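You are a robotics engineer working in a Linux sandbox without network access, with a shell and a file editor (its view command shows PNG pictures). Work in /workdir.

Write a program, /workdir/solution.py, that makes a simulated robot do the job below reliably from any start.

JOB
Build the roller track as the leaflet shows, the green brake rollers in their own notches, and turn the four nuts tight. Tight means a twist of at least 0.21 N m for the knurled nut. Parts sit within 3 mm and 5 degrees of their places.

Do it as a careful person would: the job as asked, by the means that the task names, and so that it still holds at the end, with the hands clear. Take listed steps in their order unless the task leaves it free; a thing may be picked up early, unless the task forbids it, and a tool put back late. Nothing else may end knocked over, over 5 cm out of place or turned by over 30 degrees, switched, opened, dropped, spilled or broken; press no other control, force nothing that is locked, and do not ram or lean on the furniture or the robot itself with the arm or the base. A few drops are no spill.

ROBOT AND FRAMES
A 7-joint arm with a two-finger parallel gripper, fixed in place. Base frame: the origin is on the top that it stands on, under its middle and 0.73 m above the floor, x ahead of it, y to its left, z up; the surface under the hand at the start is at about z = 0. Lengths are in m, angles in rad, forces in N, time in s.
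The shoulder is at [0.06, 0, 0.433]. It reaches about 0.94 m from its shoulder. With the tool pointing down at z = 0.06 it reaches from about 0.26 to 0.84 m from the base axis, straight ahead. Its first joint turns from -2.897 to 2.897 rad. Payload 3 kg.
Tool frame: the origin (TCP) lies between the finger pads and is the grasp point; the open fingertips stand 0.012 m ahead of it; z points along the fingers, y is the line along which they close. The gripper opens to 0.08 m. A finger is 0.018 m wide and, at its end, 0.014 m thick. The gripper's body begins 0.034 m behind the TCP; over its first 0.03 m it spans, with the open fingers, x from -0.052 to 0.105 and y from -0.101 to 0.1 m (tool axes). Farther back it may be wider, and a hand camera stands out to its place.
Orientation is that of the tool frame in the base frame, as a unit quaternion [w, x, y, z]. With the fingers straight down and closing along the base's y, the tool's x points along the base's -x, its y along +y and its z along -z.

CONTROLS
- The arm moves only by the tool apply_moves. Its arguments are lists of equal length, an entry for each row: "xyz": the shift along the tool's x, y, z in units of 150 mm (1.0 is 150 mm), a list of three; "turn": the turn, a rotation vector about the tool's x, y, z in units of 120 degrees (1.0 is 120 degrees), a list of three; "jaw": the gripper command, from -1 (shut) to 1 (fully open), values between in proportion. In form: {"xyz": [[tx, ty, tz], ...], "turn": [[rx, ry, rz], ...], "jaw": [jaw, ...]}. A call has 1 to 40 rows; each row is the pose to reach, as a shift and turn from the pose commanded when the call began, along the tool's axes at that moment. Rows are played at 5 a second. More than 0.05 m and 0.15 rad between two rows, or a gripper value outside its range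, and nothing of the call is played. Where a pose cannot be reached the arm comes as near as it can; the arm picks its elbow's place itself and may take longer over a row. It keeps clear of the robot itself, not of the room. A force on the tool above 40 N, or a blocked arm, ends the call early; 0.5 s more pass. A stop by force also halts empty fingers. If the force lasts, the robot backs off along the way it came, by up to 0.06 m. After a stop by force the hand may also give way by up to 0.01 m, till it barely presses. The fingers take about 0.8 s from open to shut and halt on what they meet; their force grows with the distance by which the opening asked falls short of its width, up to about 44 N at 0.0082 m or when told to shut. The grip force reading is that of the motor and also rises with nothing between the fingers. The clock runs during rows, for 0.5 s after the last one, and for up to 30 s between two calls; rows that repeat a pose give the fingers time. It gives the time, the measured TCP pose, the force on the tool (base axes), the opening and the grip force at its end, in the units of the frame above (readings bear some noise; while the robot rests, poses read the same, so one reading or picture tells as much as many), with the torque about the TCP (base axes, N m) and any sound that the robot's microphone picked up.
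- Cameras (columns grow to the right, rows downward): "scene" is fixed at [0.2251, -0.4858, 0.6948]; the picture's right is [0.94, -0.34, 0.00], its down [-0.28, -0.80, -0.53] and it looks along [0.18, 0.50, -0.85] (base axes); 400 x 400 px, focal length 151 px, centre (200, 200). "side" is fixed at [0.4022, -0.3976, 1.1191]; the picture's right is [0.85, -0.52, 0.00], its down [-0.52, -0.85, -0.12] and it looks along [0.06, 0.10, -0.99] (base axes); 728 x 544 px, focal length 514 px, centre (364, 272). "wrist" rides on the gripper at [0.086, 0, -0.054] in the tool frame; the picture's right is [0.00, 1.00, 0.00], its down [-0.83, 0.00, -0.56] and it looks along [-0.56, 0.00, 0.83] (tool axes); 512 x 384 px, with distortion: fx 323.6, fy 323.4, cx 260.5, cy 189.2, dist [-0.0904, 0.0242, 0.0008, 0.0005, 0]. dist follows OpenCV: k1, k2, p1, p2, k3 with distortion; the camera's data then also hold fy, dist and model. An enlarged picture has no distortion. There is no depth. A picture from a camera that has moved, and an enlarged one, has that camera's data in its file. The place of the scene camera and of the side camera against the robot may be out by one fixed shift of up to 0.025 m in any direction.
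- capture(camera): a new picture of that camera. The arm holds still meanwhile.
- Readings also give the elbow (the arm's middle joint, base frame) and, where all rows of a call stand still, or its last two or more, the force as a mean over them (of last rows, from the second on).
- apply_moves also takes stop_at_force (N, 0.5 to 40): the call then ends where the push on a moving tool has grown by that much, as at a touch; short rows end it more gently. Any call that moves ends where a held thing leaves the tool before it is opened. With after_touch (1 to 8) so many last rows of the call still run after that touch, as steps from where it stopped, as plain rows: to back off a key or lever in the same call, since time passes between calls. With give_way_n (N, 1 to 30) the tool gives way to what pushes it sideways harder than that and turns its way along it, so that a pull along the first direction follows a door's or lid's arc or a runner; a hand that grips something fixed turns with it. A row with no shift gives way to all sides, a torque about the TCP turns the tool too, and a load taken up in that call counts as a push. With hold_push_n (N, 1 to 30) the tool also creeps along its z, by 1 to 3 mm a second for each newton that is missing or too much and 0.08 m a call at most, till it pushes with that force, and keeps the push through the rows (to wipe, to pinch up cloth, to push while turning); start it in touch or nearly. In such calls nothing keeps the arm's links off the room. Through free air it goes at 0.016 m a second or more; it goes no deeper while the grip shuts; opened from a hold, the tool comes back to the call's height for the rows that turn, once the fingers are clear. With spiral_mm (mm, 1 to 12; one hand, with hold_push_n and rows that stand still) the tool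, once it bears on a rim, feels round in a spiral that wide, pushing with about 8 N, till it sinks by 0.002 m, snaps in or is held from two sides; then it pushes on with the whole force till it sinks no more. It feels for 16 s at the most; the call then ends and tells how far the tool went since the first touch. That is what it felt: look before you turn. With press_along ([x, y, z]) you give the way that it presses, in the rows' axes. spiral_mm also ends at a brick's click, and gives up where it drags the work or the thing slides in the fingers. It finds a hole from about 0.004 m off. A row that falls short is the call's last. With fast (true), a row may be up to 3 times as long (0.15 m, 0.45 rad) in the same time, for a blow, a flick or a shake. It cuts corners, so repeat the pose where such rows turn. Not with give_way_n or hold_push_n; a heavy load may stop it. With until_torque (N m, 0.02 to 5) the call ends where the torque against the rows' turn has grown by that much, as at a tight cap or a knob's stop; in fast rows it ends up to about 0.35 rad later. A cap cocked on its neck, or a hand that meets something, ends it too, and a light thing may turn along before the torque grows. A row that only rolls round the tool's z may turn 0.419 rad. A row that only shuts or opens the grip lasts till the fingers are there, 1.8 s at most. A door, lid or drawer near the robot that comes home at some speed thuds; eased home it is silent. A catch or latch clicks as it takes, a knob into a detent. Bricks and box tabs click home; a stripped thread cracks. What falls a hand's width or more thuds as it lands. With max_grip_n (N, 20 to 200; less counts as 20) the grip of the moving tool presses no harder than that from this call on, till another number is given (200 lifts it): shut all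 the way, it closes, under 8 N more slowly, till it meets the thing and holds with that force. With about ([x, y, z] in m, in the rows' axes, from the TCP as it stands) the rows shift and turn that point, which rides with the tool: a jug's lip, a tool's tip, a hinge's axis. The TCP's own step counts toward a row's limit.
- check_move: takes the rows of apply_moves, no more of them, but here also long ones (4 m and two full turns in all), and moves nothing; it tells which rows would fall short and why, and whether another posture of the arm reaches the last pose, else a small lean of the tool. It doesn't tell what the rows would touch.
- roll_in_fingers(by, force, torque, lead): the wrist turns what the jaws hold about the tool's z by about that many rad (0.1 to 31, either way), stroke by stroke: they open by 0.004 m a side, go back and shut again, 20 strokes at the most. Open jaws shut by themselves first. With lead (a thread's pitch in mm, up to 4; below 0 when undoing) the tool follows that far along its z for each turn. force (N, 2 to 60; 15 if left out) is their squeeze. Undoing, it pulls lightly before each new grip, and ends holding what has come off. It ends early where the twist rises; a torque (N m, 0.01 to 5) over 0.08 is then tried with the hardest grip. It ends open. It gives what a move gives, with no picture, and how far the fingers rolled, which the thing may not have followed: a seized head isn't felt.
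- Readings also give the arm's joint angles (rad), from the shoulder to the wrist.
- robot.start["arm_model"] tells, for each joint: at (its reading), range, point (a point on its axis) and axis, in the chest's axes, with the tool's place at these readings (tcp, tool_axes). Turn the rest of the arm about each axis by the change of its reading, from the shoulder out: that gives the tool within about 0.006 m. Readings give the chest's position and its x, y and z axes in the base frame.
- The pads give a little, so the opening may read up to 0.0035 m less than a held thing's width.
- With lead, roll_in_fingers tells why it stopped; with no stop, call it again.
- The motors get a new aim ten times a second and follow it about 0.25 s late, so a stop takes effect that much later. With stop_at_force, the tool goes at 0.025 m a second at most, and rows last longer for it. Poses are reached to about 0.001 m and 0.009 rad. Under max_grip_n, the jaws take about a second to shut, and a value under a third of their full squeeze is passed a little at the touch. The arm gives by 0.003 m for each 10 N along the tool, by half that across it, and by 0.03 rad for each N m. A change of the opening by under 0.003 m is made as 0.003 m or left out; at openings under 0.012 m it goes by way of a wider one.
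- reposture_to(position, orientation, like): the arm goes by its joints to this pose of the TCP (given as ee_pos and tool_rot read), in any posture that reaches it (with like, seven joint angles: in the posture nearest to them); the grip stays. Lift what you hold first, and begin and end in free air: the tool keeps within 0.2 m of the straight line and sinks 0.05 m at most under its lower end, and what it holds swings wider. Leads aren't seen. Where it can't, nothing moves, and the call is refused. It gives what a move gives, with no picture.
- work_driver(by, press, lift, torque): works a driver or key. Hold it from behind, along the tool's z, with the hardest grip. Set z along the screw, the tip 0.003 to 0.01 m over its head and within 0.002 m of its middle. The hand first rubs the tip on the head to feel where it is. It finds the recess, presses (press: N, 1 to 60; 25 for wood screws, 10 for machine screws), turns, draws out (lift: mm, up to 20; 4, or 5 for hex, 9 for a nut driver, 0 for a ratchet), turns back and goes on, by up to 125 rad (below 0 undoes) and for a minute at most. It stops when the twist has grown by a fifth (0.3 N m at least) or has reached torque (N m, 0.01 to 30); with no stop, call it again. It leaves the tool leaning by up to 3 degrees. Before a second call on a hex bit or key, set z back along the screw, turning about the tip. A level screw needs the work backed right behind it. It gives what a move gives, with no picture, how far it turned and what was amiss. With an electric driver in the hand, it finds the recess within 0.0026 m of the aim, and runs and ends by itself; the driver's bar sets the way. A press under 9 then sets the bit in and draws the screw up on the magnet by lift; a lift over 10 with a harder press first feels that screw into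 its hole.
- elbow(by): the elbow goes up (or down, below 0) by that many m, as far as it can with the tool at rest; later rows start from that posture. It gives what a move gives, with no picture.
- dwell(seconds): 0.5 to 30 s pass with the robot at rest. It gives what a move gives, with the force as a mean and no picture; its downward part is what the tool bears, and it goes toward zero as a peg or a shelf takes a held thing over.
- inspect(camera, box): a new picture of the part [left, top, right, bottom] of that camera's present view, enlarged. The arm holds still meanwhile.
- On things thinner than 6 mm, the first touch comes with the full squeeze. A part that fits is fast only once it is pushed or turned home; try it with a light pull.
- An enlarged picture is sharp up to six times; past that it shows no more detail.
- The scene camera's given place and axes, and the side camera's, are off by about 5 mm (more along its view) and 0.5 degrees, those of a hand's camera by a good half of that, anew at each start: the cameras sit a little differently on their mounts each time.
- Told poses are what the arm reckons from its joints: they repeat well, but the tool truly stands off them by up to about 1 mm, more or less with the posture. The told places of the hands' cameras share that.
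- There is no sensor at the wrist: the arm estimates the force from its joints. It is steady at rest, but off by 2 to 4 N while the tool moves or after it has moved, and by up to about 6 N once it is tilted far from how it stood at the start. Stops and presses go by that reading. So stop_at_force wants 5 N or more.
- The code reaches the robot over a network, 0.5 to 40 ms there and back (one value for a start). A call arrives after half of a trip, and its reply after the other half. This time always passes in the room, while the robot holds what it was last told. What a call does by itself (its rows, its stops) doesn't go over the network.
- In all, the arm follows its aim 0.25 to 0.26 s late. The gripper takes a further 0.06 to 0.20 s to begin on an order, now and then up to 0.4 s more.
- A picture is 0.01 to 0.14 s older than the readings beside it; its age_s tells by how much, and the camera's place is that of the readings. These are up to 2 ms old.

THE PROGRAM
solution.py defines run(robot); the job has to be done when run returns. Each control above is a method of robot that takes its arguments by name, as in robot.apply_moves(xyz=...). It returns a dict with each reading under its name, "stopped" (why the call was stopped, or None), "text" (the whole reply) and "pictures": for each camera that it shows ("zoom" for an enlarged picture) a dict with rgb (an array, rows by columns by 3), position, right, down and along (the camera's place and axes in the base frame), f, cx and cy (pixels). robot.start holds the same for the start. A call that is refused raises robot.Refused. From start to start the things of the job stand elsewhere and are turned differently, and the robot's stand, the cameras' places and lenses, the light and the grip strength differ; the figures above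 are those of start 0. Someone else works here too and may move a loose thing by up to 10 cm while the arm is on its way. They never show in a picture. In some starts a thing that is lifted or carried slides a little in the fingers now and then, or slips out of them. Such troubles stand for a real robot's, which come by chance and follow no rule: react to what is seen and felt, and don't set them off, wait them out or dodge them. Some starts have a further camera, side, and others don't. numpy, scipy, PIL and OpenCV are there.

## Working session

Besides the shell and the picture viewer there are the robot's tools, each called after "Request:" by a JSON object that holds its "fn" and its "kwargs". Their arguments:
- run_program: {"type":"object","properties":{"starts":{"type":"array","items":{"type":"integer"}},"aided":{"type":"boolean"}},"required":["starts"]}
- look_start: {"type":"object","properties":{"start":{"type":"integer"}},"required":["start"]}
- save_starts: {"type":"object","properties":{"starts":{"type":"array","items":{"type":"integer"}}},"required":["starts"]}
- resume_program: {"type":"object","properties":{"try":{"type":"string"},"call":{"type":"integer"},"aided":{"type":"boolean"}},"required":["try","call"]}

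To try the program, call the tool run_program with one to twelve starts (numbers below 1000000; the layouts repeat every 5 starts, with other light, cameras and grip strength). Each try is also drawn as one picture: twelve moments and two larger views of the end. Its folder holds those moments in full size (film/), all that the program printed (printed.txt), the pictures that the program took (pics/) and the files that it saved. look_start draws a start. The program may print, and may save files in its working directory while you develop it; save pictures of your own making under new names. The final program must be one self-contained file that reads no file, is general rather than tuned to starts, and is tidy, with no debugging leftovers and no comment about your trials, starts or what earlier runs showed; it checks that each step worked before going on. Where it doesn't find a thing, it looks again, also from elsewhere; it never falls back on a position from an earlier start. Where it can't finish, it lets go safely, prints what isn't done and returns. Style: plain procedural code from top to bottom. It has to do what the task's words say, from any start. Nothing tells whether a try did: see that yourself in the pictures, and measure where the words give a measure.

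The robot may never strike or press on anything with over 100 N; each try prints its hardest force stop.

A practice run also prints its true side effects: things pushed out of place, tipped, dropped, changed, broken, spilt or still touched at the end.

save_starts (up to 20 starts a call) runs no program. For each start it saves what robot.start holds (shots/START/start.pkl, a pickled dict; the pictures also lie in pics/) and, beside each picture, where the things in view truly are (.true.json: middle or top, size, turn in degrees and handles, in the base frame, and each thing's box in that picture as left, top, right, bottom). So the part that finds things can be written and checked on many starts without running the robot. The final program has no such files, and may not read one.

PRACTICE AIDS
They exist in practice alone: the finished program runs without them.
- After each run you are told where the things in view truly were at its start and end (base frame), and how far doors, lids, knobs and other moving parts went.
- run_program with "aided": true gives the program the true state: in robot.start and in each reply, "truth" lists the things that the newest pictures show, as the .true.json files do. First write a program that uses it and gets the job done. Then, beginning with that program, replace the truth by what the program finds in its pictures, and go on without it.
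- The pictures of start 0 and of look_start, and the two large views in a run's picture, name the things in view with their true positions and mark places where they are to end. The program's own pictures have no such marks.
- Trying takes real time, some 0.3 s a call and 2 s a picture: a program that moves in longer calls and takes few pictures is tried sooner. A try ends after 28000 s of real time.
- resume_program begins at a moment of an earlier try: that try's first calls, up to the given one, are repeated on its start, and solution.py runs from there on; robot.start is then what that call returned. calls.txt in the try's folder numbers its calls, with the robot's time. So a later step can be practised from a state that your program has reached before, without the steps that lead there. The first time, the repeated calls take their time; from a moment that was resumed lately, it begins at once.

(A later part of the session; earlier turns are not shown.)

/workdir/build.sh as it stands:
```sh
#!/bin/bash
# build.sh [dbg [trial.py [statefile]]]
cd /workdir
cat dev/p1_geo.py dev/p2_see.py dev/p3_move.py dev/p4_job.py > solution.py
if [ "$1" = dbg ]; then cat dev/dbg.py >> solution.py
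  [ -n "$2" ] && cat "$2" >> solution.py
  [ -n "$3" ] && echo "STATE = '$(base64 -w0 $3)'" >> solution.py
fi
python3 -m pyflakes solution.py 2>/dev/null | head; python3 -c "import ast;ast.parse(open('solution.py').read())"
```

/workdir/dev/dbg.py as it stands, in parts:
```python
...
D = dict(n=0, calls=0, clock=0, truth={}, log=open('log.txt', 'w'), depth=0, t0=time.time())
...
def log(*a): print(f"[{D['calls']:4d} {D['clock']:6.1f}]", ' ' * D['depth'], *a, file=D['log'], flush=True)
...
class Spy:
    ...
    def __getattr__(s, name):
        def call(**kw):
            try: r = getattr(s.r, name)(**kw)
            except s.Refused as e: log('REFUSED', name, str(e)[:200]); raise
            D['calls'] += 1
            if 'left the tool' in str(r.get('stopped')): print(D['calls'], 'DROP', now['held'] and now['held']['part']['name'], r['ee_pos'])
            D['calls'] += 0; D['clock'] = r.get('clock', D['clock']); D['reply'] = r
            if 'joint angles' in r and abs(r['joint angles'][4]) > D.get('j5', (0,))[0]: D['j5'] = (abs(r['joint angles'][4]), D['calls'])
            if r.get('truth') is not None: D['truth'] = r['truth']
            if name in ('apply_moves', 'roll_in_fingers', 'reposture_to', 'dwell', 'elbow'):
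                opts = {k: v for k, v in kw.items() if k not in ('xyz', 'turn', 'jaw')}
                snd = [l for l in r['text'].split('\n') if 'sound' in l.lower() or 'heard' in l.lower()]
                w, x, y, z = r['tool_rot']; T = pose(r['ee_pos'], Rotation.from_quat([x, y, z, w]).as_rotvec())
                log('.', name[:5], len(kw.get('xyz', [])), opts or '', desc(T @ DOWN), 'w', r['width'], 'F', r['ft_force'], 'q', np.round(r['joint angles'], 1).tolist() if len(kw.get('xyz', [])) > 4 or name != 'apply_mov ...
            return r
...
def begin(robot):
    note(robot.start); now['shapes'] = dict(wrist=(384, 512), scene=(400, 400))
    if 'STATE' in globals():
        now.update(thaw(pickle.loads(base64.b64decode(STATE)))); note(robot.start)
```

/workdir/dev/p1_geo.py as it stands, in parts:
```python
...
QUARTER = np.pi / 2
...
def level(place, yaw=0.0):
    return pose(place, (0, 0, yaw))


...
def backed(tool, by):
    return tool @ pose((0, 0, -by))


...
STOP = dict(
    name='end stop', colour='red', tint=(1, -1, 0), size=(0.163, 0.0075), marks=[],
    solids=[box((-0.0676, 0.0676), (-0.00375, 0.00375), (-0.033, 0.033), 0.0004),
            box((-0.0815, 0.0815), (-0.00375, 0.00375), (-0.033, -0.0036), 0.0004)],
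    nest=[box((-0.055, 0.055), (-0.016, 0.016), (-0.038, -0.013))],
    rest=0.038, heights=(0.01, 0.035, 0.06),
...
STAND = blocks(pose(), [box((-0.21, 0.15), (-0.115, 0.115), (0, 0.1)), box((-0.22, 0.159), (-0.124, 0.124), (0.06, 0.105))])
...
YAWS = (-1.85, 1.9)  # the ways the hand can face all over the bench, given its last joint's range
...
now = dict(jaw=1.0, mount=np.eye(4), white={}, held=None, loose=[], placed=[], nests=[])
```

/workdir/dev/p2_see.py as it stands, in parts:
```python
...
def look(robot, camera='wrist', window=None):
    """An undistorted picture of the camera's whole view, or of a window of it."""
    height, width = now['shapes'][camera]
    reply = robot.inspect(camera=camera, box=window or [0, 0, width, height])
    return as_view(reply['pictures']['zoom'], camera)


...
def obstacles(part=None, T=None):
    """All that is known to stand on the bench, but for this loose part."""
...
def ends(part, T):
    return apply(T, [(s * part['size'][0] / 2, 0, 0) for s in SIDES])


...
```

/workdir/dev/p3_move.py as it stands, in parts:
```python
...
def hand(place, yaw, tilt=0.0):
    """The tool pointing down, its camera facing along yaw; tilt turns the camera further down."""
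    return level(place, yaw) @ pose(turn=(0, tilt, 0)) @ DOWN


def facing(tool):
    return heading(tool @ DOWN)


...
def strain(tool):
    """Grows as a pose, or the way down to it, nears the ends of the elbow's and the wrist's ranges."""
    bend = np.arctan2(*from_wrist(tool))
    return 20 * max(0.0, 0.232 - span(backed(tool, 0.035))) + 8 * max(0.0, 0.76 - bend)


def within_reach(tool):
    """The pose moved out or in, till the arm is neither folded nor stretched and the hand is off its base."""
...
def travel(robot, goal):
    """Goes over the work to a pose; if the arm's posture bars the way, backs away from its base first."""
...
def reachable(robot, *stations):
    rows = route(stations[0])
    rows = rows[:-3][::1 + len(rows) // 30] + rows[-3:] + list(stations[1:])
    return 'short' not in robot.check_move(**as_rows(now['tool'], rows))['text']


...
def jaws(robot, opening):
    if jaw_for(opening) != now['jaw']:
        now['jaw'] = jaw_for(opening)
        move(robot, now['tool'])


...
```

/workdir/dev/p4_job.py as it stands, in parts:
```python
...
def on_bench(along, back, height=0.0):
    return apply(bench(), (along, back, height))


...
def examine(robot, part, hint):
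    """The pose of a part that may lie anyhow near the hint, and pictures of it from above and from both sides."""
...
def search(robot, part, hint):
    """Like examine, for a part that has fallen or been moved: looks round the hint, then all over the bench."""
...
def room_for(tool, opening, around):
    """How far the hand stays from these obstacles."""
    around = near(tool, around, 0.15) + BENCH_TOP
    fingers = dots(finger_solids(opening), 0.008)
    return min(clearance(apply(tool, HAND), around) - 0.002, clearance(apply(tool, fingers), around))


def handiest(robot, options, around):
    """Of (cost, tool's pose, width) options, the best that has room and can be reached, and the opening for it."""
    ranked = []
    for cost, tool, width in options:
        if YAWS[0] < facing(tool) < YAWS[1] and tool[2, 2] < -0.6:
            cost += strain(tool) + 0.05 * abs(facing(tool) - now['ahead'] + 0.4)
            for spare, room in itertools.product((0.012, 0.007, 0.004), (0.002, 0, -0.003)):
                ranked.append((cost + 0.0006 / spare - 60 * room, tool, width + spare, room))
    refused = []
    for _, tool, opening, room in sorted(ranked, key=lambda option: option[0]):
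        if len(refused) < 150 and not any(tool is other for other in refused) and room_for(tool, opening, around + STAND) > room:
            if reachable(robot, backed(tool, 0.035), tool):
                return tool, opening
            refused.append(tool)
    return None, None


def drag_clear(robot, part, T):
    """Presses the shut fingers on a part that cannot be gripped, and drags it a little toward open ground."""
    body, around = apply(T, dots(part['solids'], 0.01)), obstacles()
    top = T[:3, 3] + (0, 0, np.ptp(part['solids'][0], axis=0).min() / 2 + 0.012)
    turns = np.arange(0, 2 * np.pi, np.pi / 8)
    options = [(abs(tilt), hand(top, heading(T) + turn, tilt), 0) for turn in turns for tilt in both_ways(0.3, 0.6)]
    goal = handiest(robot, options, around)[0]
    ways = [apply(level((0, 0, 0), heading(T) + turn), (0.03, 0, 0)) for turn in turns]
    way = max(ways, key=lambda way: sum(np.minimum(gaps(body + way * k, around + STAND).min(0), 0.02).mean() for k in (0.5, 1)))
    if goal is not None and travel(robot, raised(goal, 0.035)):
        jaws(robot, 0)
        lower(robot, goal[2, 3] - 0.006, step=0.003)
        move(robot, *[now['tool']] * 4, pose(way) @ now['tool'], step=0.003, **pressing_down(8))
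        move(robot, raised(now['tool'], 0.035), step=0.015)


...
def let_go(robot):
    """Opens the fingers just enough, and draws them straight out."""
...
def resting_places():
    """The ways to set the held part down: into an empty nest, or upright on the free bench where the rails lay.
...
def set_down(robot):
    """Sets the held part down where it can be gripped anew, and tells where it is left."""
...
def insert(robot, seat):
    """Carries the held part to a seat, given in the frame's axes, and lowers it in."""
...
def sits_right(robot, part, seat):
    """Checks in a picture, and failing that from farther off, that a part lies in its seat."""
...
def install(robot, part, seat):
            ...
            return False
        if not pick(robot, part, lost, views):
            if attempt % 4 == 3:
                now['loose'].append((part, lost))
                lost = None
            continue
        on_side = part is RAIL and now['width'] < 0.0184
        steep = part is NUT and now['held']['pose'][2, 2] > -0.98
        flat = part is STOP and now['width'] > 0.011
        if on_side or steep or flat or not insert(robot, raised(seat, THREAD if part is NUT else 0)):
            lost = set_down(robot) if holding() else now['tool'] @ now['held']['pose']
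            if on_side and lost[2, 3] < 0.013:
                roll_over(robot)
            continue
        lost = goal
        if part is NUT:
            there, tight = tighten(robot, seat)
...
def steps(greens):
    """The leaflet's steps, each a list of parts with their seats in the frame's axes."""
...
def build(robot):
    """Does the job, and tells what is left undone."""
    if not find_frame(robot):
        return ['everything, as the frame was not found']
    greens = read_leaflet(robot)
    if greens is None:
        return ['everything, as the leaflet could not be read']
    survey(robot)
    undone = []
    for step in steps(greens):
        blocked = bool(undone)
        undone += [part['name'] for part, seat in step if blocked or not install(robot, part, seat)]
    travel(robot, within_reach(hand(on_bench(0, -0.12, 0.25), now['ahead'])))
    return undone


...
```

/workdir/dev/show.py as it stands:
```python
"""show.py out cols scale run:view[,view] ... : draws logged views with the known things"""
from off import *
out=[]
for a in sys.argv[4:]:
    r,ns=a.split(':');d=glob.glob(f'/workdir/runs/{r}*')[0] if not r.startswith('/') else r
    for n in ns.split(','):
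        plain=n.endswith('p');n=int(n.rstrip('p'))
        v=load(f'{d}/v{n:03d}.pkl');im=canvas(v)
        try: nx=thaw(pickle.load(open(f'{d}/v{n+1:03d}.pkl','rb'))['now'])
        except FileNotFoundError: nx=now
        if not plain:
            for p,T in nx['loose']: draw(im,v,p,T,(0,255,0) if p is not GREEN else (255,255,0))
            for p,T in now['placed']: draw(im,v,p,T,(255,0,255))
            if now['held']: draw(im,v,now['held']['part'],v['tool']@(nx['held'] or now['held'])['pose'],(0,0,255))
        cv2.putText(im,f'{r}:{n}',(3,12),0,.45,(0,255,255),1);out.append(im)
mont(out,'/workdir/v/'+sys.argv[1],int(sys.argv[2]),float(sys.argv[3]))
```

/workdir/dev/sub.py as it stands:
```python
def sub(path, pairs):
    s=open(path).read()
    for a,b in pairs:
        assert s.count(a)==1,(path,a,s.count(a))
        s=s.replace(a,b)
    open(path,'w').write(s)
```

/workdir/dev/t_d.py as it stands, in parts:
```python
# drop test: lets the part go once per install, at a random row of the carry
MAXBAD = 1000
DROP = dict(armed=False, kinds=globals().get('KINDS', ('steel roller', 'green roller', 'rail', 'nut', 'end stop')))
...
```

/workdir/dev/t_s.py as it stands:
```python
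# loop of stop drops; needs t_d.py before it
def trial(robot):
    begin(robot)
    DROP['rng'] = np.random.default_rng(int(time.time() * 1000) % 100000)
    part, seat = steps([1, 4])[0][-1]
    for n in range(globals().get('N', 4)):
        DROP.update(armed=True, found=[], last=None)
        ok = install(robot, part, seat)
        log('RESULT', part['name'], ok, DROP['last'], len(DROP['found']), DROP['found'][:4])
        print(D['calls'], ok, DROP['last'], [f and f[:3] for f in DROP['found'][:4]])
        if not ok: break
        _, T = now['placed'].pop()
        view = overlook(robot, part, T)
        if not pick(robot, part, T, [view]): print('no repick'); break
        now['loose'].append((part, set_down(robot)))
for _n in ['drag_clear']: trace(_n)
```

```bash
cd /workdir; ./lg 045 14 175 150 | grep -v "view " | grep -v "detect_astray\|examine\|<- search\|apply 1 \|apply 5 " | sed -e 's/ q \[.*\]//' | head -130; grep FOUND runs/045*/log.txt | cut -c1-150
```

```text
[ 14 282.8] . apply 18 [399.0,-220.6,155.0,89.8,0.1,0.1] w 0.0178 F [0.0,-0.8,0.6] 
[ 15 284.1] . apply 3 [399.0,-220.7,155.0,89.8,0.1,0.1] w 0.0 F [0.1,-0.9,0.7]
[ 15 284.1] TESTDROP 16 [365.6,-223.0,154.0,-90.0,0.2,179.9]
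[ 15 284.1] <- insert False
[ 16 285.6] search (,end stop,[399.0,-220.5,129.5,89.8,0.3,0.1])
[ 17 287.6] . apply 7 [398.6,-337.9,279.9,90.0,0.1,0.1] w 0.0801 F [0.7,0.5,-0.4] 
[ 19 291.8] . apply 7 [427.0,-227.5,174.3,106.0,0.0,-0.3] w 0.0801 F [0.1,-0.4,1.3] 
[ 24 295.0] FOUND ([349.3,-212.8,53.6,106.2,19.4,40.7],('end s',[349,-213,53],0,45,[0,0,-1]))
[ 24 295.0] pick (,end stop,[349.3,-212.8,53.6,106.2,19.4,40.7],(view5,view6,view7))
[ 25 295.0] handiest [363.4,-201.8,72.6,106.2,19.4,29.2] 0.023473386615901225
[ 26 312.4] . apply 7 [376.5,-187.8,102.1,106.2,19.5,29.3] w 0.0801 F [0.1,-1.3,0.1] 
[ 27 312.4] fit ((view5,view6,view7,view8),end stop,[349.3,-212.8,53.6,106.2,19.4,40.7]) -> ([349.2,-212.9,53.7,106.3,19.5,40.8],0.8657)
[ 31 317.6] . apply 8 s9 [364.2,-202.0,72.7,106.2,19.4,29.2] w 0.0233 F [0.0,-0.1,1.3] 
[ 33 319.6] . apply 2 [371.9,-194.5,101.6,106.4,19.8,29.3] w 0.0077 F [-1.6,-5.1,0.4]
[ 33 319.6] <- pick True
[ 33 319.6] insert (,[163.7,0.0,49.0,90.0,0.0,0.0])
[ 34 322.4] . apply 11 [638.3,-205.9,152.4,89.9,-0.5,0.3] w 0.0077 F [-0.6,0.1,0.1] 
[ 35 322.4] truth held end stop minus belief [-0.1,-0.9,0.0] yaw 0.0 tilt 1
[ 35 322.4] held [638.1,-205.1,125.0,89.9,-0.2,0.3] in [0.6,0.0,-27.4,0.0,0.3,0.0]
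[ 35 322.4] fit ((view9),frame,[475.2,-205.0,0.0,0.0,0.0,0.0]) -> ([475.3,-204.9,0.0,0.0,0.0,0.0],0.9417)
[ 35 322.4] <- aim [639.0,-205.6,76.4,-90.0,0.3,180.0]
[ 36 325.0] . apply 9 s15 [640.1,-205.0,110.9,89.8,-0.4,-0.1] w 0.0077 F [-0.2,0.0,0.6] 
[ 39 335.1] . apply 40 s9 [639.4,-206.5,75.8,89.8,-0.8,-0.2] w 0.0077 F [0.5,0.4,0.9] stopped in row 40: TOUCH
[ 39 335.1] <- insert True
[ 41 336.9] . apply 2 [639.3,-206.1,106.1,89.8,-0.4,0.1] w 0.0167 F [-0.4,0.0,-0.3]
[ 42 338.2] sits_right (,end stop,[163.7,0.0,49.0,90.0,0.0,0.0])
[ 43 340.0] . apply 6 [548.6,-245.2,174.8,90.0,0.2,-0.1] w 0.0799 F [0.5,0.5,1.3] 
[ 44 340.0] fit ((view10),end stop,[638.9,-205.0,49.0,90.0,0.0,0.0]) -> ([639.9,-205.0,47.9,89.9,-0.3,0.0],0.9951)
[ 44 340.0] <- sits_right True
[ 44 340.0] <- install True
[ 44 340.0] RESULT end stop True (15,[365,-223,154]) 1 [([349,-213,53],0,45,[0,0,-1])]
[ 45 341.2] . apply 3 [548.7,-245.1,174.6,90.0,0.2,0.0] w 0.0799 F [0.5,0.5,1.3]
[ 46 341.2] pick (,end stop,[638.9,-205.0,49.0,90.0,0.0,0.0],(view11))
[ 47 341.2] handiest [638.9,-205.0,75.0,90.0,0.0,0.0] 0.0195
[ 48 343.2] . apply 6 [639.3,-204.7,110.6,90.3,-0.4,0.2] w 0.0799 F [-0.7,-0.8,0.6] 
[ 49 343.2] fit ((view11,view12),end stop,[638.9,-205.0,49.0,90.0,0.0,0.0]) -> ([639.5,-205.4,48.4,89.8,0.0,-0.6],0.9793)
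[ 52 347.5] . apply 8 s9 [639.3,-205.7,74.7,89.8,-0.0,-0.8] w 0.02 F [-0.2,-0.8,0.2] 
[ 54 349.5] . apply 2 [638.9,-205.3,107.0,89.9,0.2,-0.6] w 0.0077 F [0.5,0.9,-0.8]
[ 54 349.5] <- pick True
[ 54 349.5] set_down ()
[ 55 349.5] handiest [-45.0,-249.4,64.1,90.1,0.4,0.0] 0.019700000000000002
[ 56 356.6] . apply 29 [-44.6,-246.9,104.1,89.8,0.2,0.1] w 0.0077 F [-1.0,-0.2,0.1] 
[ 59 363.1] . apply 22 s9 [-44.8,-250.0,64.6,89.8,0.2,0.1] w 0.0077 F [0.9,-1.2,-0.2] stopped in row 22: TOUCH
[ 61 365.1] . apply 3 [-44.0,-249.6,94.5,89.8,0.4,0.1] w 0.0167 F [0.2,-0.2,0.0]
[ 62 366.5] <- set_down [-44.8,-250.0,38.5,89.8,-0.1,0.1]
[ 62 366.5] install (,end stop,[163.7,0.0,49.0,90.0,0.0,0.0])
[ 62 366.5] locate (,end stop,[-44.8,-250.0,38.5,89.8,-0.1,0.1])
[ 63 368.2] . apply 6 [43.7,-308.2,164.5,89.8,0.3,0.2] w 0.0801 F [-1.1,0.6,-0.3] 
[ 64 368.2] stock (view13,(end stop)) end s [-45,-250,38,90]
[ 64 368.2] <- locate ([-44.8,-249.8,37.5,90.0,-0.0,0.2],(view13))
[ 64 368.2] pick (,end stop,[-44.8,-249.8,37.5,90.0,-0.0,0.2],(view13))
[ 65 368.2] handiest [-44.7,-249.8,63.5,90.0,-0.0,0.2] 0.0195
[ 66 370.1] . apply 6 [-44.8,-250.0,98.9,90.0,-0.2,0.0] w 0.0801 F [0.1,-1.1,1.3] 
[ 67 370.1] fit ((view14),end stop,[-44.8,-249.8,38.0,90.0,0.0,0.0]) -> ([-44.8,-249.9,38.0,90.0,-0.0,0.3],0.8884)
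[ 70 374.4] . apply 8 s9 [-44.5,-249.9,63.5,90.0,0.2,0.2] w 0.0198 F [0.4,-0.1,0.9] 
[ 72 376.2] . apply 2 [-44.1,-250.0,95.6,89.8,0.2,0.3] w 0.0077 F [-0.1,1.0,-0.8]
[ 72 376.2] <- pick True
[ 72 376.2] insert (,[163.7,0.0,49.0,90.0,0.0,0.0])
[ 73 378.2] . apply 6 [58.6,-305.7,154.7,90.2,0.1,0.2] w 0.0178 F [-0.8,-0.6,0.2] 
[ 74 379.7] . apply 3 [58.4,-305.7,154.6,90.2,0.1,0.2] w 0.0 F [-0.8,-0.9,-0.1]
[ 74 379.7] TESTDROP 4 [36.9,-304.1,154.0,-90.1,-0.2,179.7]
[ 74 379.7] <- insert False
[ 75 381.1] search (,end stop,[58.3,-305.7,129.2,90.2,-0.1,0.2])
[ 76 383.1] . apply 7 [58.1,-422.8,280.4,89.8,0.2,-0.0] w 0.0796 F [-0.5,-0.4,0.2] 
[ 77 385.1] . repos 0 {'position': [0.0581,-0.4228,0.2804],'orientation': [-0.001,-0.706,0.708,-0.001],'like': [-1.555,np.float64(-0.10637565173641259
[ 79 391.1] . apply 7 [156.9,-391.9,150.8,83.0,-0.1,0.1] w 0.0796 F [-0.6,0.5,0.1] 
[ 84 394.2] FOUND ([90.1,-345.1,27.5,83.1,-8.6,91.1],('end s',[90,-345,27],90,91,[0,0,-1]))
[ 84 394.2] pick (,end stop,[90.1,-345.1,27.5,83.1,-8.6,91.1],(view16,view17,view18))
[ 85 394.2] handiest [90.1,-346.5,36.7,-96.9,8.6,-1.1] 0.078
[ 86 430.2] . apply 27 [90.3,-351.6,70.4,-97.0,8.5,-0.8] w 0.0796 F [-0.2,-0.6,-0.1] 
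[ 87 430.2] fit ((view16,view17,view18,view19),end stop,[90.1,-345.1,27.5,83.1,-8.6,91.1]) -> ([89.9,-344.9,27.1,83.3,-8.4,91.7],0.9735)
[ 92 435.5] . apply 8 s9 [90.3,-346.0,35.5,-96.8,8.4,-1.6] w 0.0796 F [0.3,0.0,0.8] 
[ 94 438.1] . apply 2 [90.3,-348.6,67.5,-96.8,8.4,-1.5] w 0.0656 F [-0.7,1.0,-0.8]
[ 94 438.1] <- pick True
[ 94 438.1] set_down ()
[ 95 438.1] handiest False None
[ 96 442.5] . apply 36 s9 [90.5,-349.9,34.8,-96.8,8.3,-1.5] w 0.0656 F [-0.1,1.8,2.4] stopped in row 19: TOUCH
[ 98 444.8] . apply 2 [90.8,-352.9,65.0,-96.8,8.3,-1.5] w 0.0746 F [1.4,0.1,-0.3]
[ 99 445.8] <- set_down [90.1,-348.8,26.4,83.3,-8.2,91.7]
[ 99 445.8] search (,end stop,[90.1,-348.8,26.4,83.3,-8.2,91.7])
[ 100 452.1] . apply 29 [91.0,-466.9,279.2,90.0,-0.3,0.2] w 0.0796 F [-0.8,-0.4,-0.3] 
[ 102 456.3] . apply 7 [155.9,-395.1,150.8,83.4,0.3,0.3] w 0.0796 F [0.3,0.1,0.8] 
[ 107 459.4] FOUND ([90.9,-348.4,27.2,83.2,-8.6,91.0],('end s',[91,-348,26],90,91,[0,0,-1]))
[ 107 459.4] pick (,end stop,[90.9,-348.4,27.2,83.2,-8.6,91.0],(view21,view22,view23))
[ 152 459.4] handiest [90.9,-349.8,36.4,-96.5,-8.6,-1.0] 0.078
[ 153 496.5] . apply 27 [91.9,-345.4,70.9,-96.8,-8.7,-0.9] w 0.0796 F [-0.3,-1.4,1.3] 
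[ 154 496.5] fit ((view21,view22,view23,view24),end stop,[90.9,-348.4,27.2,83.2,-8.6,91.0]) -> ([90.8,-348.1,26.7,83.3,-8.3,91.9],0.9799)
[ 157 500.3] . apply 8 s9 [91.2,-349.5,35.7,-96.1,-8.9,-2.0] w 0.0796 F [0.3,0.0,2.5] 
[ 159 502.8] . apply 2 [92.6,-346.1,66.9,-96.1,-8.9,-2.0] w 0.0418 F [0.4,0.1,1.2] q stopped in row 2: the held thing left the tool; the commanded pos
[ 159 502.8] <- pick True
[ 159 502.8] set_down ()
[ 159 502.8] handiest False None
[ 160 506.5] . apply 35 s9 [93.2,-346.4,45.4,-96.1,-9.0,-1.9] w 0.0 F [0.7,-0.4,2.1] stopped in row 14: TOUCH
[ 162 508.6] . apply 2 [93.7,-341.7,74.4,-96.1,-9.0,-1.9] w 0.0161 F [1.2,0.5,-0.4]
[ 163 509.9] <- set_down [92.7,-344.9,36.4,83.3,-8.2,91.9]
[ 163 509.9] search (,end stop,[92.7,-344.9,36.4,83.3,-8.2,91.9])
[ 164 516.0] . apply 28 [93.9,-462.1,280.5,90.2,-0.0,0.2] w 0.0801 F [0.1,0.5,0.5] 
[ 166 520.9] . apply 7 [167.7,-391.7,149.6,87.5,-0.3,0.2] w 0.0801 F [0.2,-0.4,0.9] 
[ 171 524.1] FOUND ([98.4,-350.1,26.7,87.5,-8.8,90.6],('end s',[98,-350,26],91,90,[0,0,-1]))
[ 171 524.1] pick (,end stop,[98.4,-350.1,26.7,87.5,-8.8,90.6],(view26,view27,view28))
[ 172 524.1] handiest [98.4,-351.5,35.9,-92.5,8.8,-0.6] 0.078
[ 173 560.0] . apply 27 [99.1,-356.9,70.1,-92.7,8.7,-0.5] w 0.0801 F [0.0,1.3,0.4] 
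[ 174 560.0] fit ((view26,view27,view28,view29),end stop,[98.4,-350.1,26.7,87.5,-8.8,90.6]) -> ([98.2,-350.0,26.6,87.5,-8.5,90.9],0.9842)
[  24  295.0]   FOUND ([349.3, -212.8, 53.6, 106.2, 19.4, 40.7], ('end s', [349, -213, 53], 0, 45, [0, 0, -1]))
[  84  394.2]   FOUND ([90.1, -345.1, 27.5, 83.1, -8.6, 91.1], ('end s', [90, -345, 27], 90, 91, [0, 0, -1]))
[ 107  459.4]   FOUND ([90.9, -348.4, 27.2, 83.2, -8.6, 91.0], ('end s', [91, -348, 26], 90, 91, [0, 0, -1]))
[ 171  524.1]   FOUND ([98.4, -350.1, 26.7, 87.5, -8.8, 90.6], ('end s', [98, -350, 26], 91, 90, [0, 0, -1]))
[ 193  589.7]   FOUND ([98.6, -353.6, 26.4, 87.5, -8.9, 90.8], ('end s', [99, -353, 26], 91, 91, [0, 1, 0]))
[ 215  655.7]   FOUND ([98.9, -356.6, 25.7, 87.6, -8.9, 90.4], ('end s', [99, -357, 25], 91, 91, [0, 0, -1]))
[ 237  721.6]   FOUND ([99.2, -360.4, 23.9, 87.3, -13.3, 98.1], ('end s', [99, -360, 23], 118, 97, [0, 0, -1]))
[ 258  786.7]   FOUND ([102.3, -364.6, 21.2, 87.4, -10.8, 98.0], ('end s', [102, -365, 21], 125, 98, [0, 0, 0]))
[ 280  853.0]   FOUND ([105.6, -368.9, 20.5, 87.6, -10.9, 96.8], ('end s', [106, -369, 20], 121, 97, [0, 0, 0]))
[ 302  918.3]   FOUND ([108.3, -372.5, 20.5, 87.9, -10.8, 95.7], ('end s', [108, -373, 20], 117, 96, [0, -1, 0]))
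[ 323  979.9]   FOUND ([110.9, -377.4, 19.8, 88.4, -11.2, 94.2], ('end s', [111, -377, 19], 109, 94, [0, 0, -1]))
[ 344 1044.6]   FOUND ([112.2, -381.7, 18.8, 88.4, -10.7, 93.4], ('end s', [112, -382, 18], 107, 93, [0, 0, -1]))
```

View /workdir/runs/045_start1/film.png

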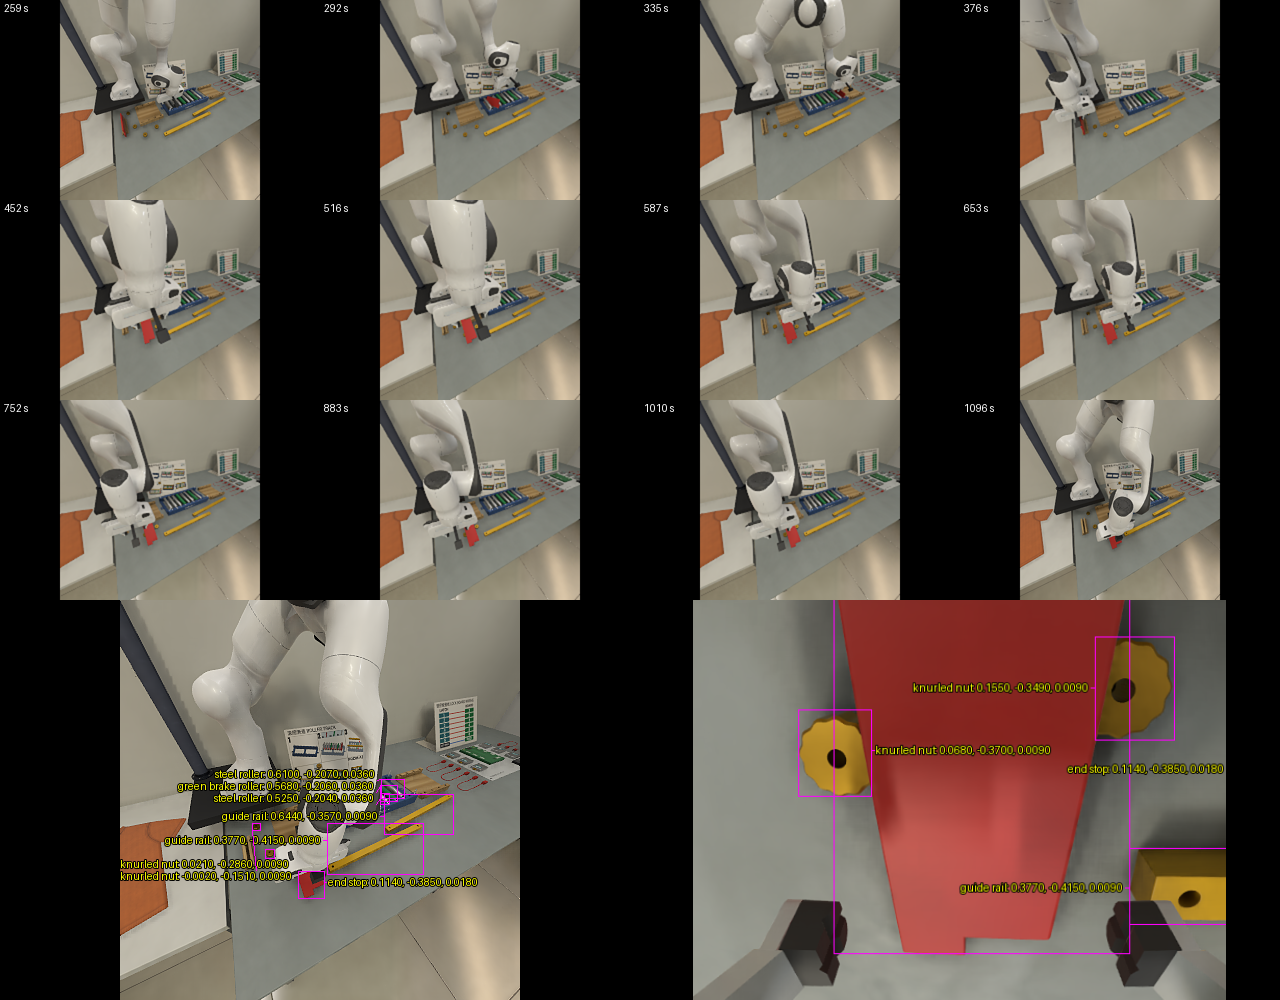

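```bash
cd /workdir; grep -E "^\[ *(76|77|79|81|83|86|92|96|100|102|153|157|160|164|173) " runs/045*/log.txt | grep " q \[" | sed -e 's/, /,/g' -e "s/{.*}//" | cut -c1-190; grep -n "check_move" runs/045_start1/calls.txt | sed -n '3,8p'; ls runs/045_start1 | head -20
```

```text
[  76  383.1]    . apply 7  [58.1,-422.8,280.4,89.8,0.2,-0.0] w 0.0796 F [-0.5,-0.4,0.2] q [-2.3,-0.1,0.7,2.6,0.2,0.6,-3.3]  
[  77  385.1]    . repos 0  [57.9,-423.2,280.3,89.9,0.2,-0.0] w 0.0796 F [0.7,0.2,0.2] q [-1.6,-0.1,0.0,2.6,0.0,0.6,-3.1]  
[  79  391.1]     . apply 7  [156.9,-391.9,150.8,83.0,-0.1,0.1] w 0.0796 F [-0.6,0.5,0.1] q [-1.4,0.3,0.1,2.7,-0.1,0.2,-2.7]  
[  81  392.7]     . apply 5  [85.0,-383.6,151.0,83.0,0.0,0.0] w 0.0796 F [0.7,-0.2,0.8] q [-1.6,0.2,0.0,2.7,-0.1,0.2,-2.9]  
[  83  394.2]     . apply 5  [15.3,-375.9,150.9,83.0,0.0,0.0] w 0.0796 F [0.0,-0.3,0.8] q [-1.7,0.2,0.0,2.8,-0.0,0.2,-3.1]  
[  86  430.2]    . apply 27  [90.3,-351.6,70.4,-97.0,8.5,-0.8] w 0.0796 F [-0.2,-0.6,-0.1] q [-0.9,0.6,-0.4,2.6,1.0,0.3,-0.5]  
[  92  435.5]    . apply 8  [90.3,-346.0,35.5,-96.8,8.4,-1.6] w 0.0796 F [0.3,0.0,0.8] q [-1.0,0.7,-0.3,2.5,1.1,0.2,-0.6]  
[  96  442.5]    . apply 36  [90.5,-349.9,34.8,-96.8,8.3,-1.5] w 0.0656 F [-0.1,1.8,2.4] q [-1.0,0.7,-0.3,2.5,1.1,0.3,-0.6] stopped in row 19: the force on the tool changed by as much as was
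[ 100  452.1]    . apply 29  [91.0,-466.9,279.2,90.0,-0.3,0.2] w 0.0796 F [-0.8,-0.4,-0.3] q [-1.1,0.0,-0.4,2.5,0.0,0.6,-3.1]  
[ 102  456.3]     . apply 7  [155.9,-395.1,150.8,83.4,0.3,0.3] w 0.0796 F [0.3,0.1,0.8] q [-1.0,0.3,-0.2,2.7,0.3,0.2,-3.0]  
[ 153  496.5]    . apply 27  [91.9,-345.4,70.9,-96.8,-8.7,-0.9] w 0.0796 F [-0.3,-1.4,1.3] q [-0.9,0.6,-0.3,2.5,2.2,0.1,-1.7]  
[ 157  500.3]    . apply 8  [91.2,-349.5,35.7,-96.1,-8.9,-2.0] w 0.0796 F [0.3,0.0,2.5] q [-0.9,0.7,-0.3,2.4,2.3,0.1,-1.7]  
[ 160  506.5]    . apply 35  [93.2,-346.4,45.4,-96.1,-9.0,-1.9] w 0.0 F [0.7,-0.4,2.1] q [-0.8,0.7,-0.3,2.4,2.3,0.1,-1.7] stopped in row 14: the force on the tool changed by as much as was a
[ 164  516.0]    . apply 28  [93.9,-462.1,280.5,90.2,-0.0,0.2] w 0.0801 F [0.1,0.5,0.5] q [-1.0,0.0,-0.5,2.5,-0.0,0.6,-3.1]  
[ 173  560.0]    . apply 27  [99.1,-356.9,70.1,-92.7,8.7,-0.5] w 0.0801 F [0.0,1.3,0.4] q [-0.6,0.6,-0.6,2.5,1.2,0.4,-0.7]  
42:42 70.6 s check_move
43:43 70.6 s check_move
44:44 70.7 s check_move
45:45 70.8 s check_move
46:46 70.8 s check_move
47:47 70.8 s check_move
calls.txt
film
film.png
log.txt
pics
printed.txt
s0000.state
s0062.state
solution.py
v001.pkl
v002.pkl
v003.pkl
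v004.pkl
v005.pkl
v006.pkl
v007.pkl
v008.pkl
v009.pkl
v010.pkl
v011.pkl
```

```bash
cd /workdir; cat > dev/e.py <<'EOF'
from sub import sub
sub('dbg.py', [('''            D['calls'] += 1
''', '''            D['calls'] += 1
            if name == 'check_move' and 'short' in r['text']: log('check', len(kw['xyz']), r['text'][:400].replace('\\n', ' '))
''')])
EOF
(cd dev; python3 e.py); cat > dev/t_x.py <<'EOF'
MAXBAD = 4
def trial(robot):
    begin(robot); now['jaw'] = -1; now['loose'] = [(k, U) for k, U in now['loose'] if k is not STOP]
    part, seat = steps([1, 4])[0][-1]
    jaws(robot, .08)
    T, views = examine(robot, STOP, level((.09, -.345, .027), 1.45))
    pick(robot, STOP, T, views)
    travel(robot, hand((.33, -.3, .16), 0))
    T = set_down(robot)
    T, views = search(robot, STOP, T)
    if pick(robot, STOP, T, views):
        look(robot)
        if insert(robot, seat): let_go(robot); print(sits_right(robot, STOP, seat))
_pick = pick
def pick(robot, *a):
    ok = _pick(robot, *a)
    if ok and now['width'] > .05: handiest(robot, resting_places(), obstacles())
    return ok
EOF
./build.sh dbg dev/t_x.py runs/045_start1/s0062.state; sed -n '305,312p' runs/045_start1/calls.txt
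```

```text
305 374.4 s apply_moves
306 375.3 s apply_moves
307 376.2 s apply_moves
308 378.2 s apply_moves
309 379.7 s apply_moves
310 381.1 s apply_moves
311 383.1 s apply_moves
312 385.1 s reposture_to
```

Request:
{"fn": "resume_program", "kwargs": {"try": "045_start1", "call": 309, "aided": true}}

```text
start 1: the program ran to its end; ended at 512 s after 54 calls; force stops 0; side effects: none; picture: runs/046_start1/film.png
truly, at the start (base frame, m): steel roller middle [0.213, -0.208, 0.026], turned 0.0 degrees; steel roller middle [0.783, -0.208, 0.026], turned 0.0 degrees; steel roller middle [0.121, -0.208, 0.026], turned 0.0 degrees; green brake roller middle [0.829, -0.208, 0.026], turned 0.0 degrees; steel roller middle [0.737, -0.208, 0.026], turned 0.0 degrees; steel roller middle [0.075, -0.208, 0.026], turned 0.0 degrees; green brake roller middle [0.875, -0.208, 0.026], turned 0.0 degrees; steel roller middle [0.167, -0.208, 0.026], turned 0.0 degrees; end stop middle [-0.045, -0.25, 0.038], turned 0.0 degrees; guide rail middle [0.377, -0.415, 0.009], turned 1.0 degrees; guide rail middle [0.644, -0.357, 0.009], turned 5.0 degrees; knurled nut middle [0.155, -0.348, 0.009], turned -115.0 degrees; knurled nut middle [0.067, -0.37, 0.009], turned -63.0 degrees; knurled nut middle [0.021, -0.286, 0.009], turned -83.0 degrees; knurled nut middle [-0.002, -0.151, 0.009], turned -66.0 degrees; track leaflet middle [0.419, 0.027, 0.133], turned -5.0 degrees
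truly, at the end (base frame, m): steel roller middle [0.483, -0.205, 0.036], turned 0.0 degrees; steel roller middle [0.525, -0.204, 0.036], turned 0.0 degrees; steel roller middle [0.357, -0.204, 0.036], turned 0.0 degrees; green brake roller middle [0.568, -0.206, 0.036], turned 0.0 degrees; steel roller middle [0.61, -0.207, 0.036], turned 0.0 degrees; steel roller middle [0.315, -0.204, 0.036], turned 0.0 degrees; green brake roller middle [0.441, -0.206, 0.036], turned 0.0 degrees; steel roller middle [0.399, -0.204, 0.037], turned 0.0 degrees; end stop middle [0.638, -0.205, 0.048], turned 180.0 degrees; guide rail middle [0.377, -0.415, 0.009], turned 1.0 degrees; guide rail middle [0.644, -0.357, 0.009], turned 5.0 degrees; knurled nut middle [0.155, -0.348, 0.009], turned -115.0 degrees; knurled nut middle [0.068, -0.371, 0.009], turned -67.0 degrees; knurled nut middle [0.021, -0.286, 0.009], turned -83.0 degrees; knurled nut middle [-0.002, -0.151, 0.009], turned -66.0 degrees; track leaflet middle [0.419, 0.027, 0.133], turned -5.0 degrees
25 set_down  -> [325.5, -205.6, 54.1, -90.3, 0
33 search end stop, [325.5, -205.6, 54.1, -90.3, 0.0 -> ([325.6, -204.5, 52.9, 89.7, -
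True
clock 511.6 calls 54 views 12 real 282 j5 (0.588, 1)
```

```bash
cd /workdir; ./lg 046 7 54 330 | grep -v "view " | grep -v "detect_astray\|examine\|<- search" | sed -e 's/ F \[/ F[/' | cut -c1-330 | head -70; cd dev; python3 show.py a.png 3 0.8 046:8,9,10
```

```text
[ 7 386.1] pick (,end stop,[90.2,-345.4,28.0,83.1,-8.5,91.2],(view1,view2,view3))
[ 8 386.1] handiest [90.3,-346.8,37.2,-96.9,8.5,-1.2] 0.078
[ 9 422.1] . apply 27 [90.6,-352.5,72.2,-97.1,8.3,-1.1] w 0.0796 F[1.4,0.6,1.8] q [-1.2,0.5,-0.1,2.6,0.5,0.2,-0.2] 
[ 10 422.1] fit ((view1,view2,view3,view4),end stop,[90.2,-345.4,28.0,83.1,-8.5,91.2]) -> ([90.1,-345.1,27.5,83.2,-8.3,91.8],0.9825)
[ 11 423.1] . apply 1 [90.7,-352.4,72.5,-97.1,8.2,-1.2] w 0.0796 F[1.3,0.6,1.8]
[ 12 423.9] . apply 1 [90.5,-351.0,66.7,-96.6,8.4,-1.6] w 0.0796 F[1.2,0.3,1.7]
[ 13 426.1] . apply 8 s9 [90.1,-346.4,36.1,-96.7,8.2,-2.1] w 0.0796 F[0.7,-0.1,0.2] q [-1.3,0.6,-0.0,2.6,0.6,0.1,-0.2] 
[ 14 427.7] . apply 1 [90.4,-346.6,36.2,-96.6,8.2,-1.9] w 0.0656 F[0.3,-0.1,0.2]
[ 15 428.7] . apply 2 [90.5,-348.7,67.6,-96.6,8.2,-1.9] w 0.0656 F[-0.3,0.6,-0.6]
[ 15 428.7] <- pick True
[ 16 428.7] check 18 would fall short: row 15,16,17,18 (row 15: joint 7 at its end (1 is at the shoulder); short by 0.003 m and 0.925 rad; another posture of the arm reaches the last pose)
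[ 16 428.7] handiest False None
[ 17 432.6] . apply 17 [330.6,-300.6,160.5,-0.2,0.1,0.2] w 0.0656 F[0.2,-0.7,-1.8] q [-0.8,0.2,-0.0,2.7,0.0,0.2,-0.9] 
[ 17 432.6] set_down ()
[ 18 432.6] handiest [324.6,-204.8,61.8,90.1,-0.2,-0.1] 0.0776
[ 19 436.2] . apply 15 [323.7,-206.4,101.8,90.0,-0.2,-0.3] w 0.0656 F[-0.4,0.1,0.2] q [-0.7,0.4,-0.1,2.8,-0.5,-0.1,-1.8] 
[ 20 436.9] . apply 1 [324.9,-204.2,101.9,90.0,-0.2,-0.3] w 0.0656 F[-0.1,-0.5,-0.2]
[ 21 437.6] . apply 1 [324.5,-205.1,101.3,90.0,-0.2,-0.3] w 0.0656 F[0.0,-0.5,-0.1]
[ 22 442.8] . apply 22 s9 [325.3,-205.4,62.9,89.8,-0.2,-0.3] w 0.0656 F[0.6,0.2,1.8] q [-0.6,0.5,-0.1,2.8,-0.5,-0.2,-1.8] stopped in row 22: TOUCH
[ 23 444.2] . apply 1 [324.5,-204.6,62.9,90.0,0.2,-0.2] w 0.0746 F[0.2,-0.4,0.5]
[ 24 445.1] . apply 2 [324.6,-204.7,92.7,90.0,0.3,-0.2] w 0.0746 F[0.7,0.6,-0.1]
[ 25 446.0] . apply 1 [324.6,-204.8,92.6,90.0,0.3,-0.2] w 0.0796 F[0.6,0.7,-0.1]
[ 25 446.0] <- set_down [325.5,-205.6,54.1,-90.3,0.0,90.2]
[ 25 446.0] search (,end stop,[325.5,-205.6,54.1,-90.3,0.0,90.2])
[ 26 448.2] . apply 8 [325.5,-323.5,279.6,90.4,-0.3,0.2] w 0.0796 F[0.2,1.1,0.6] q [-1.3,-0.1,0.5,2.7,0.1,0.6,-2.5] 
[ 28 453.9] . apply 7 [396.9,-243.0,176.2,89.7,0.1,-0.2] w 0.0796 F[0.4,-0.8,1.1] q [-1.1,0.2,0.4,2.7,-0.3,0.3,-2.0] 
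[ 30 455.4] . apply 5 [325.1,-243.2,176.3,89.4,-0.1,-0.1] w 0.0796 F[0.7,1.3,0.5] q [-1.3,0.1,0.5,2.8,-0.2,0.2,-2.2] 
[ 32 456.8] . apply 4 [255.5,-244.3,176.5,89.8,-0.2,0.0] w 0.0796 F[0.6,-0.6,0.6]
[ 33 456.8] pick (,end stop,[325.6,-204.5,52.9,89.7,-0.3,-90.1],(view6,view7,view8))
[ 34 456.8] handiest [298.3,-204.4,57.6,95.1,-7.0,-38.9] 0.03516653819254967
[ 35 482.4] . apply 8 [276.7,-209.5,84.9,94.9,-6.9,-38.9] w 0.0796 F[-1.0,-1.0,0.0] q [-2.3,1.0,0.8,2.9,0.2,-0.4,-3.5] 
[ 36 482.4] fit ((view6,view7,view8,view9),end stop,[325.6,-204.5,52.9,89.7,-0.3,-90.1]) -> ([325.5,-204.7,53.3,89.9,-0.2,-90.3],0.9435)
[ 37 483.7] . apply 1 [276.6,-209.4,84.8,94.9,-6.8,-38.8] w 0.0352 F[-1.0,-1.0,0.0]
[ 38 484.4] . apply 1 [280.0,-209.5,81.3,95.4,-6.8,-38.8] w 0.0352 F[-1.0,-0.6,0.0]
[ 39 486.6] . apply 8 s9 [298.2,-205.0,57.8,95.5,-7.0,-39.5] w 0.0352 F[-2.3,-0.1,0.4] q [-2.2,1.1,0.7,2.9,-0.1,-0.4,-3.3] 
[ 40 487.5] . apply 1 [298.5,-205.1,60.5,95.9,-6.6,-40.4] w 0.0229 F[-1.8,-2.5,8.7]
[ 41 488.4] . apply 2 [287.4,-207.2,86.4,95.7,-6.7,-40.0] w 0.0106 F[0.4,1.0,5.3]
[ 41 488.4] <- pick True
[ 42 488.4] truth held end stop minus belief [13.0,-0.1,-2.7] yaw -180.0 tilt 58
[ 42 488.4] insert (,[163.7,0.0,49.0,90.0,0.0,0.0])
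[ 43 492.0] . apply 15 [637.6,-207.8,148.3,89.5,-9.1,0.7] w 0.0075 F[0.9,0.0,-1.3] q [-0.5,0.7,0.2,1.9,0.1,0.7,-2.0] 
[ 44 493.1] . apply 3 [537.2,-171.5,154.6,89.5,-9.2,0.6] w 0.0075 F[1.8,0.2,-0.3]
[ 45 494.8] . apply 6 [639.3,-205.3,153.7,90.2,-8.8,-0.0] w 0.0075 F[0.1,1.4,-0.7] q [-0.5,0.7,0.2,1.9,0.1,0.7,-2.0] 
[ 46 494.8] truth held end stop minus belief [-0.3,-0.0,-12.8] yaw -180.0 tilt 0
[ 46 494.8] held [639.8,-204.9,118.5,89.9,-0.4,-0.0] in [-5.0,-0.5,-34.8,-0.2,8.4,-0.0]
[ 46 494.8] fit ((view11),frame,[475.2,-205.0,0.0,0.0,0.0,0.0]) -> ([475.3,-204.9,0.0,0.0,0.0,0.0],1)
[ 46 494.8] <- aim [638.5,-205.0,84.2,-89.8,8.4,180.0]
[ 47 497.3] . apply 8 s15 [638.7,-205.7,118.1,90.1,-8.3,0.3] w 0.0075 F[0.5,0.3,1.1] q [-0.5,0.7,0.1,1.9,0.1,0.6,-2.0] 
[ 48 498.0] . apply 1 [638.3,-204.3,117.5,90.1,-8.1,-0.2] w 0.0075 F[0.1,-0.4,-0.5]
[ 49 506.7] . apply 40 s9 [639.0,-205.5,83.7,90.1,-8.4,-0.3] w 0.0075 F[0.1,0.5,1.0] q [-0.5,0.8,0.2,1.9,0.1,0.5,-2.0] stopped in row 40: TOUCH
[ 49 506.7] <- insert True
[ 50 507.6] . apply 1 [638.1,-204.4,83.3,90.1,-8.0,-0.1] w 0.0165 F[0.7,-0.1,0.4]
[ 51 508.5] . apply 2 [638.6,-209.1,113.3,90.1,-8.0,-0.1] w 0.0165 F[1.5,1.5,-1.1]
[ 52 509.9] . apply 1 [638.6,-209.1,113.3,90.1,-8.0,-0.1] w 0.0801 F[1.4,1.5,-0.9]
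[ 52 509.9] sits_right (,end stop,[163.7,0.0,49.0,90.0,0.0,0.0])
[ 53 511.6] . apply 6 [548.3,-245.1,174.4,90.2,-0.2,-0.3] w 0.0801 F[1.2,0.2,0.5] q [-0.5,0.4,0.1,2.2,-0.0,0.5,-2.0] 
[ 54 511.6] fit ((view12),end stop,[638.9,-205.0,49.0,90.0,0.0,0.0]) -> ([638.8,-204.7,47.7,90.0,-0.2,0.0],0.948)
[ 54 511.6] <- sits_right True
```

View /workdir/v/a.png

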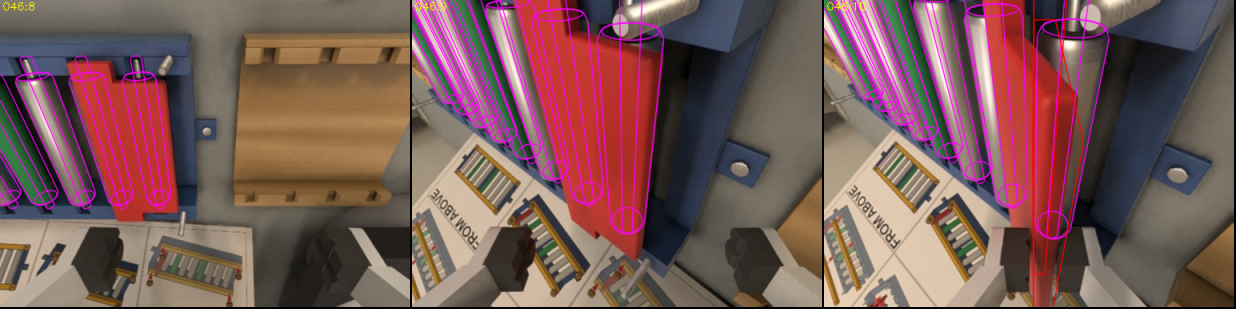

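```bash
cd /workdir/dev; cat > e.py <<'EOF'
from sub import sub
s=open('p4_job.py').read()
a=s.index('def handiest('); b=s.index('def drag_clear(')
s=s[:a]+'''def park(robot):
    """Goes up in front of the frame, where the arm's joints are far from their ends."""
    travel(robot, within_reach(hand(on_bench(0, -0.12, 0.25), now['ahead'] - QUARTER)))


def handiest(robot, options, around):
    """Of (cost, tool's pose, width) options, the best that has room and can be reached, and the opening for it."""
    options = [option for option in options if YAWS[0] < facing(option[1]) < YAWS[1] and option[1][2, 2] < -0.6]
    ranked, rooms = [], {}
    for k, (cost, tool, width) in enumerate(options):
        cost += strain(tool) + 0.05 * abs(facing(tool) - now['ahead'] + 0.4)
        for spare, room in itertools.product((0.012, 0.007, 0.004), (0.002, 0, -0.003)):
            ranked.append((cost + 0.0006 / spare - 60 * room, k, width + spare, room))
    for _ in range(2):
        refused = set()
        for _, k, opening, room in sorted(ranked):
            tool = options[k][1]
            if k in refused or len(refused) > 150:
                continue
            if (k, opening) not in rooms:
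                rooms[k, opening] = room_for(tool, opening, around + STAND)
            if rooms[k, opening] > room:
                if reachable(robot, backed(tool, 0.035), tool):
                    return tool, opening
                refused.add(k)
        if refused:
            park(robot)
    return None, None


'''+s[b:]
open('p4_job.py','w').write(s)
sub('p4_job.py', [
("""    travel(robot, within_reach(hand(on_bench(0, -0.12, 0.25), now['ahead'])))
    return undone""", """    park(robot)
    return undone"""),
("flat = part is STOP and now['width'] > 0.011", "flat = now['width'] > 0.05"),
])
EOF
python3 e.py; cd ..; (echo "N=5; MAXBAD=10"; sed 's/^MAXBAD = 1000//' dev/t_d.py; cat dev/t_s.py) > dev/t_x.py; ./build.sh dbg dev/t_x.py runs/042_start2/s0239.state
```

```text
(no output)
```

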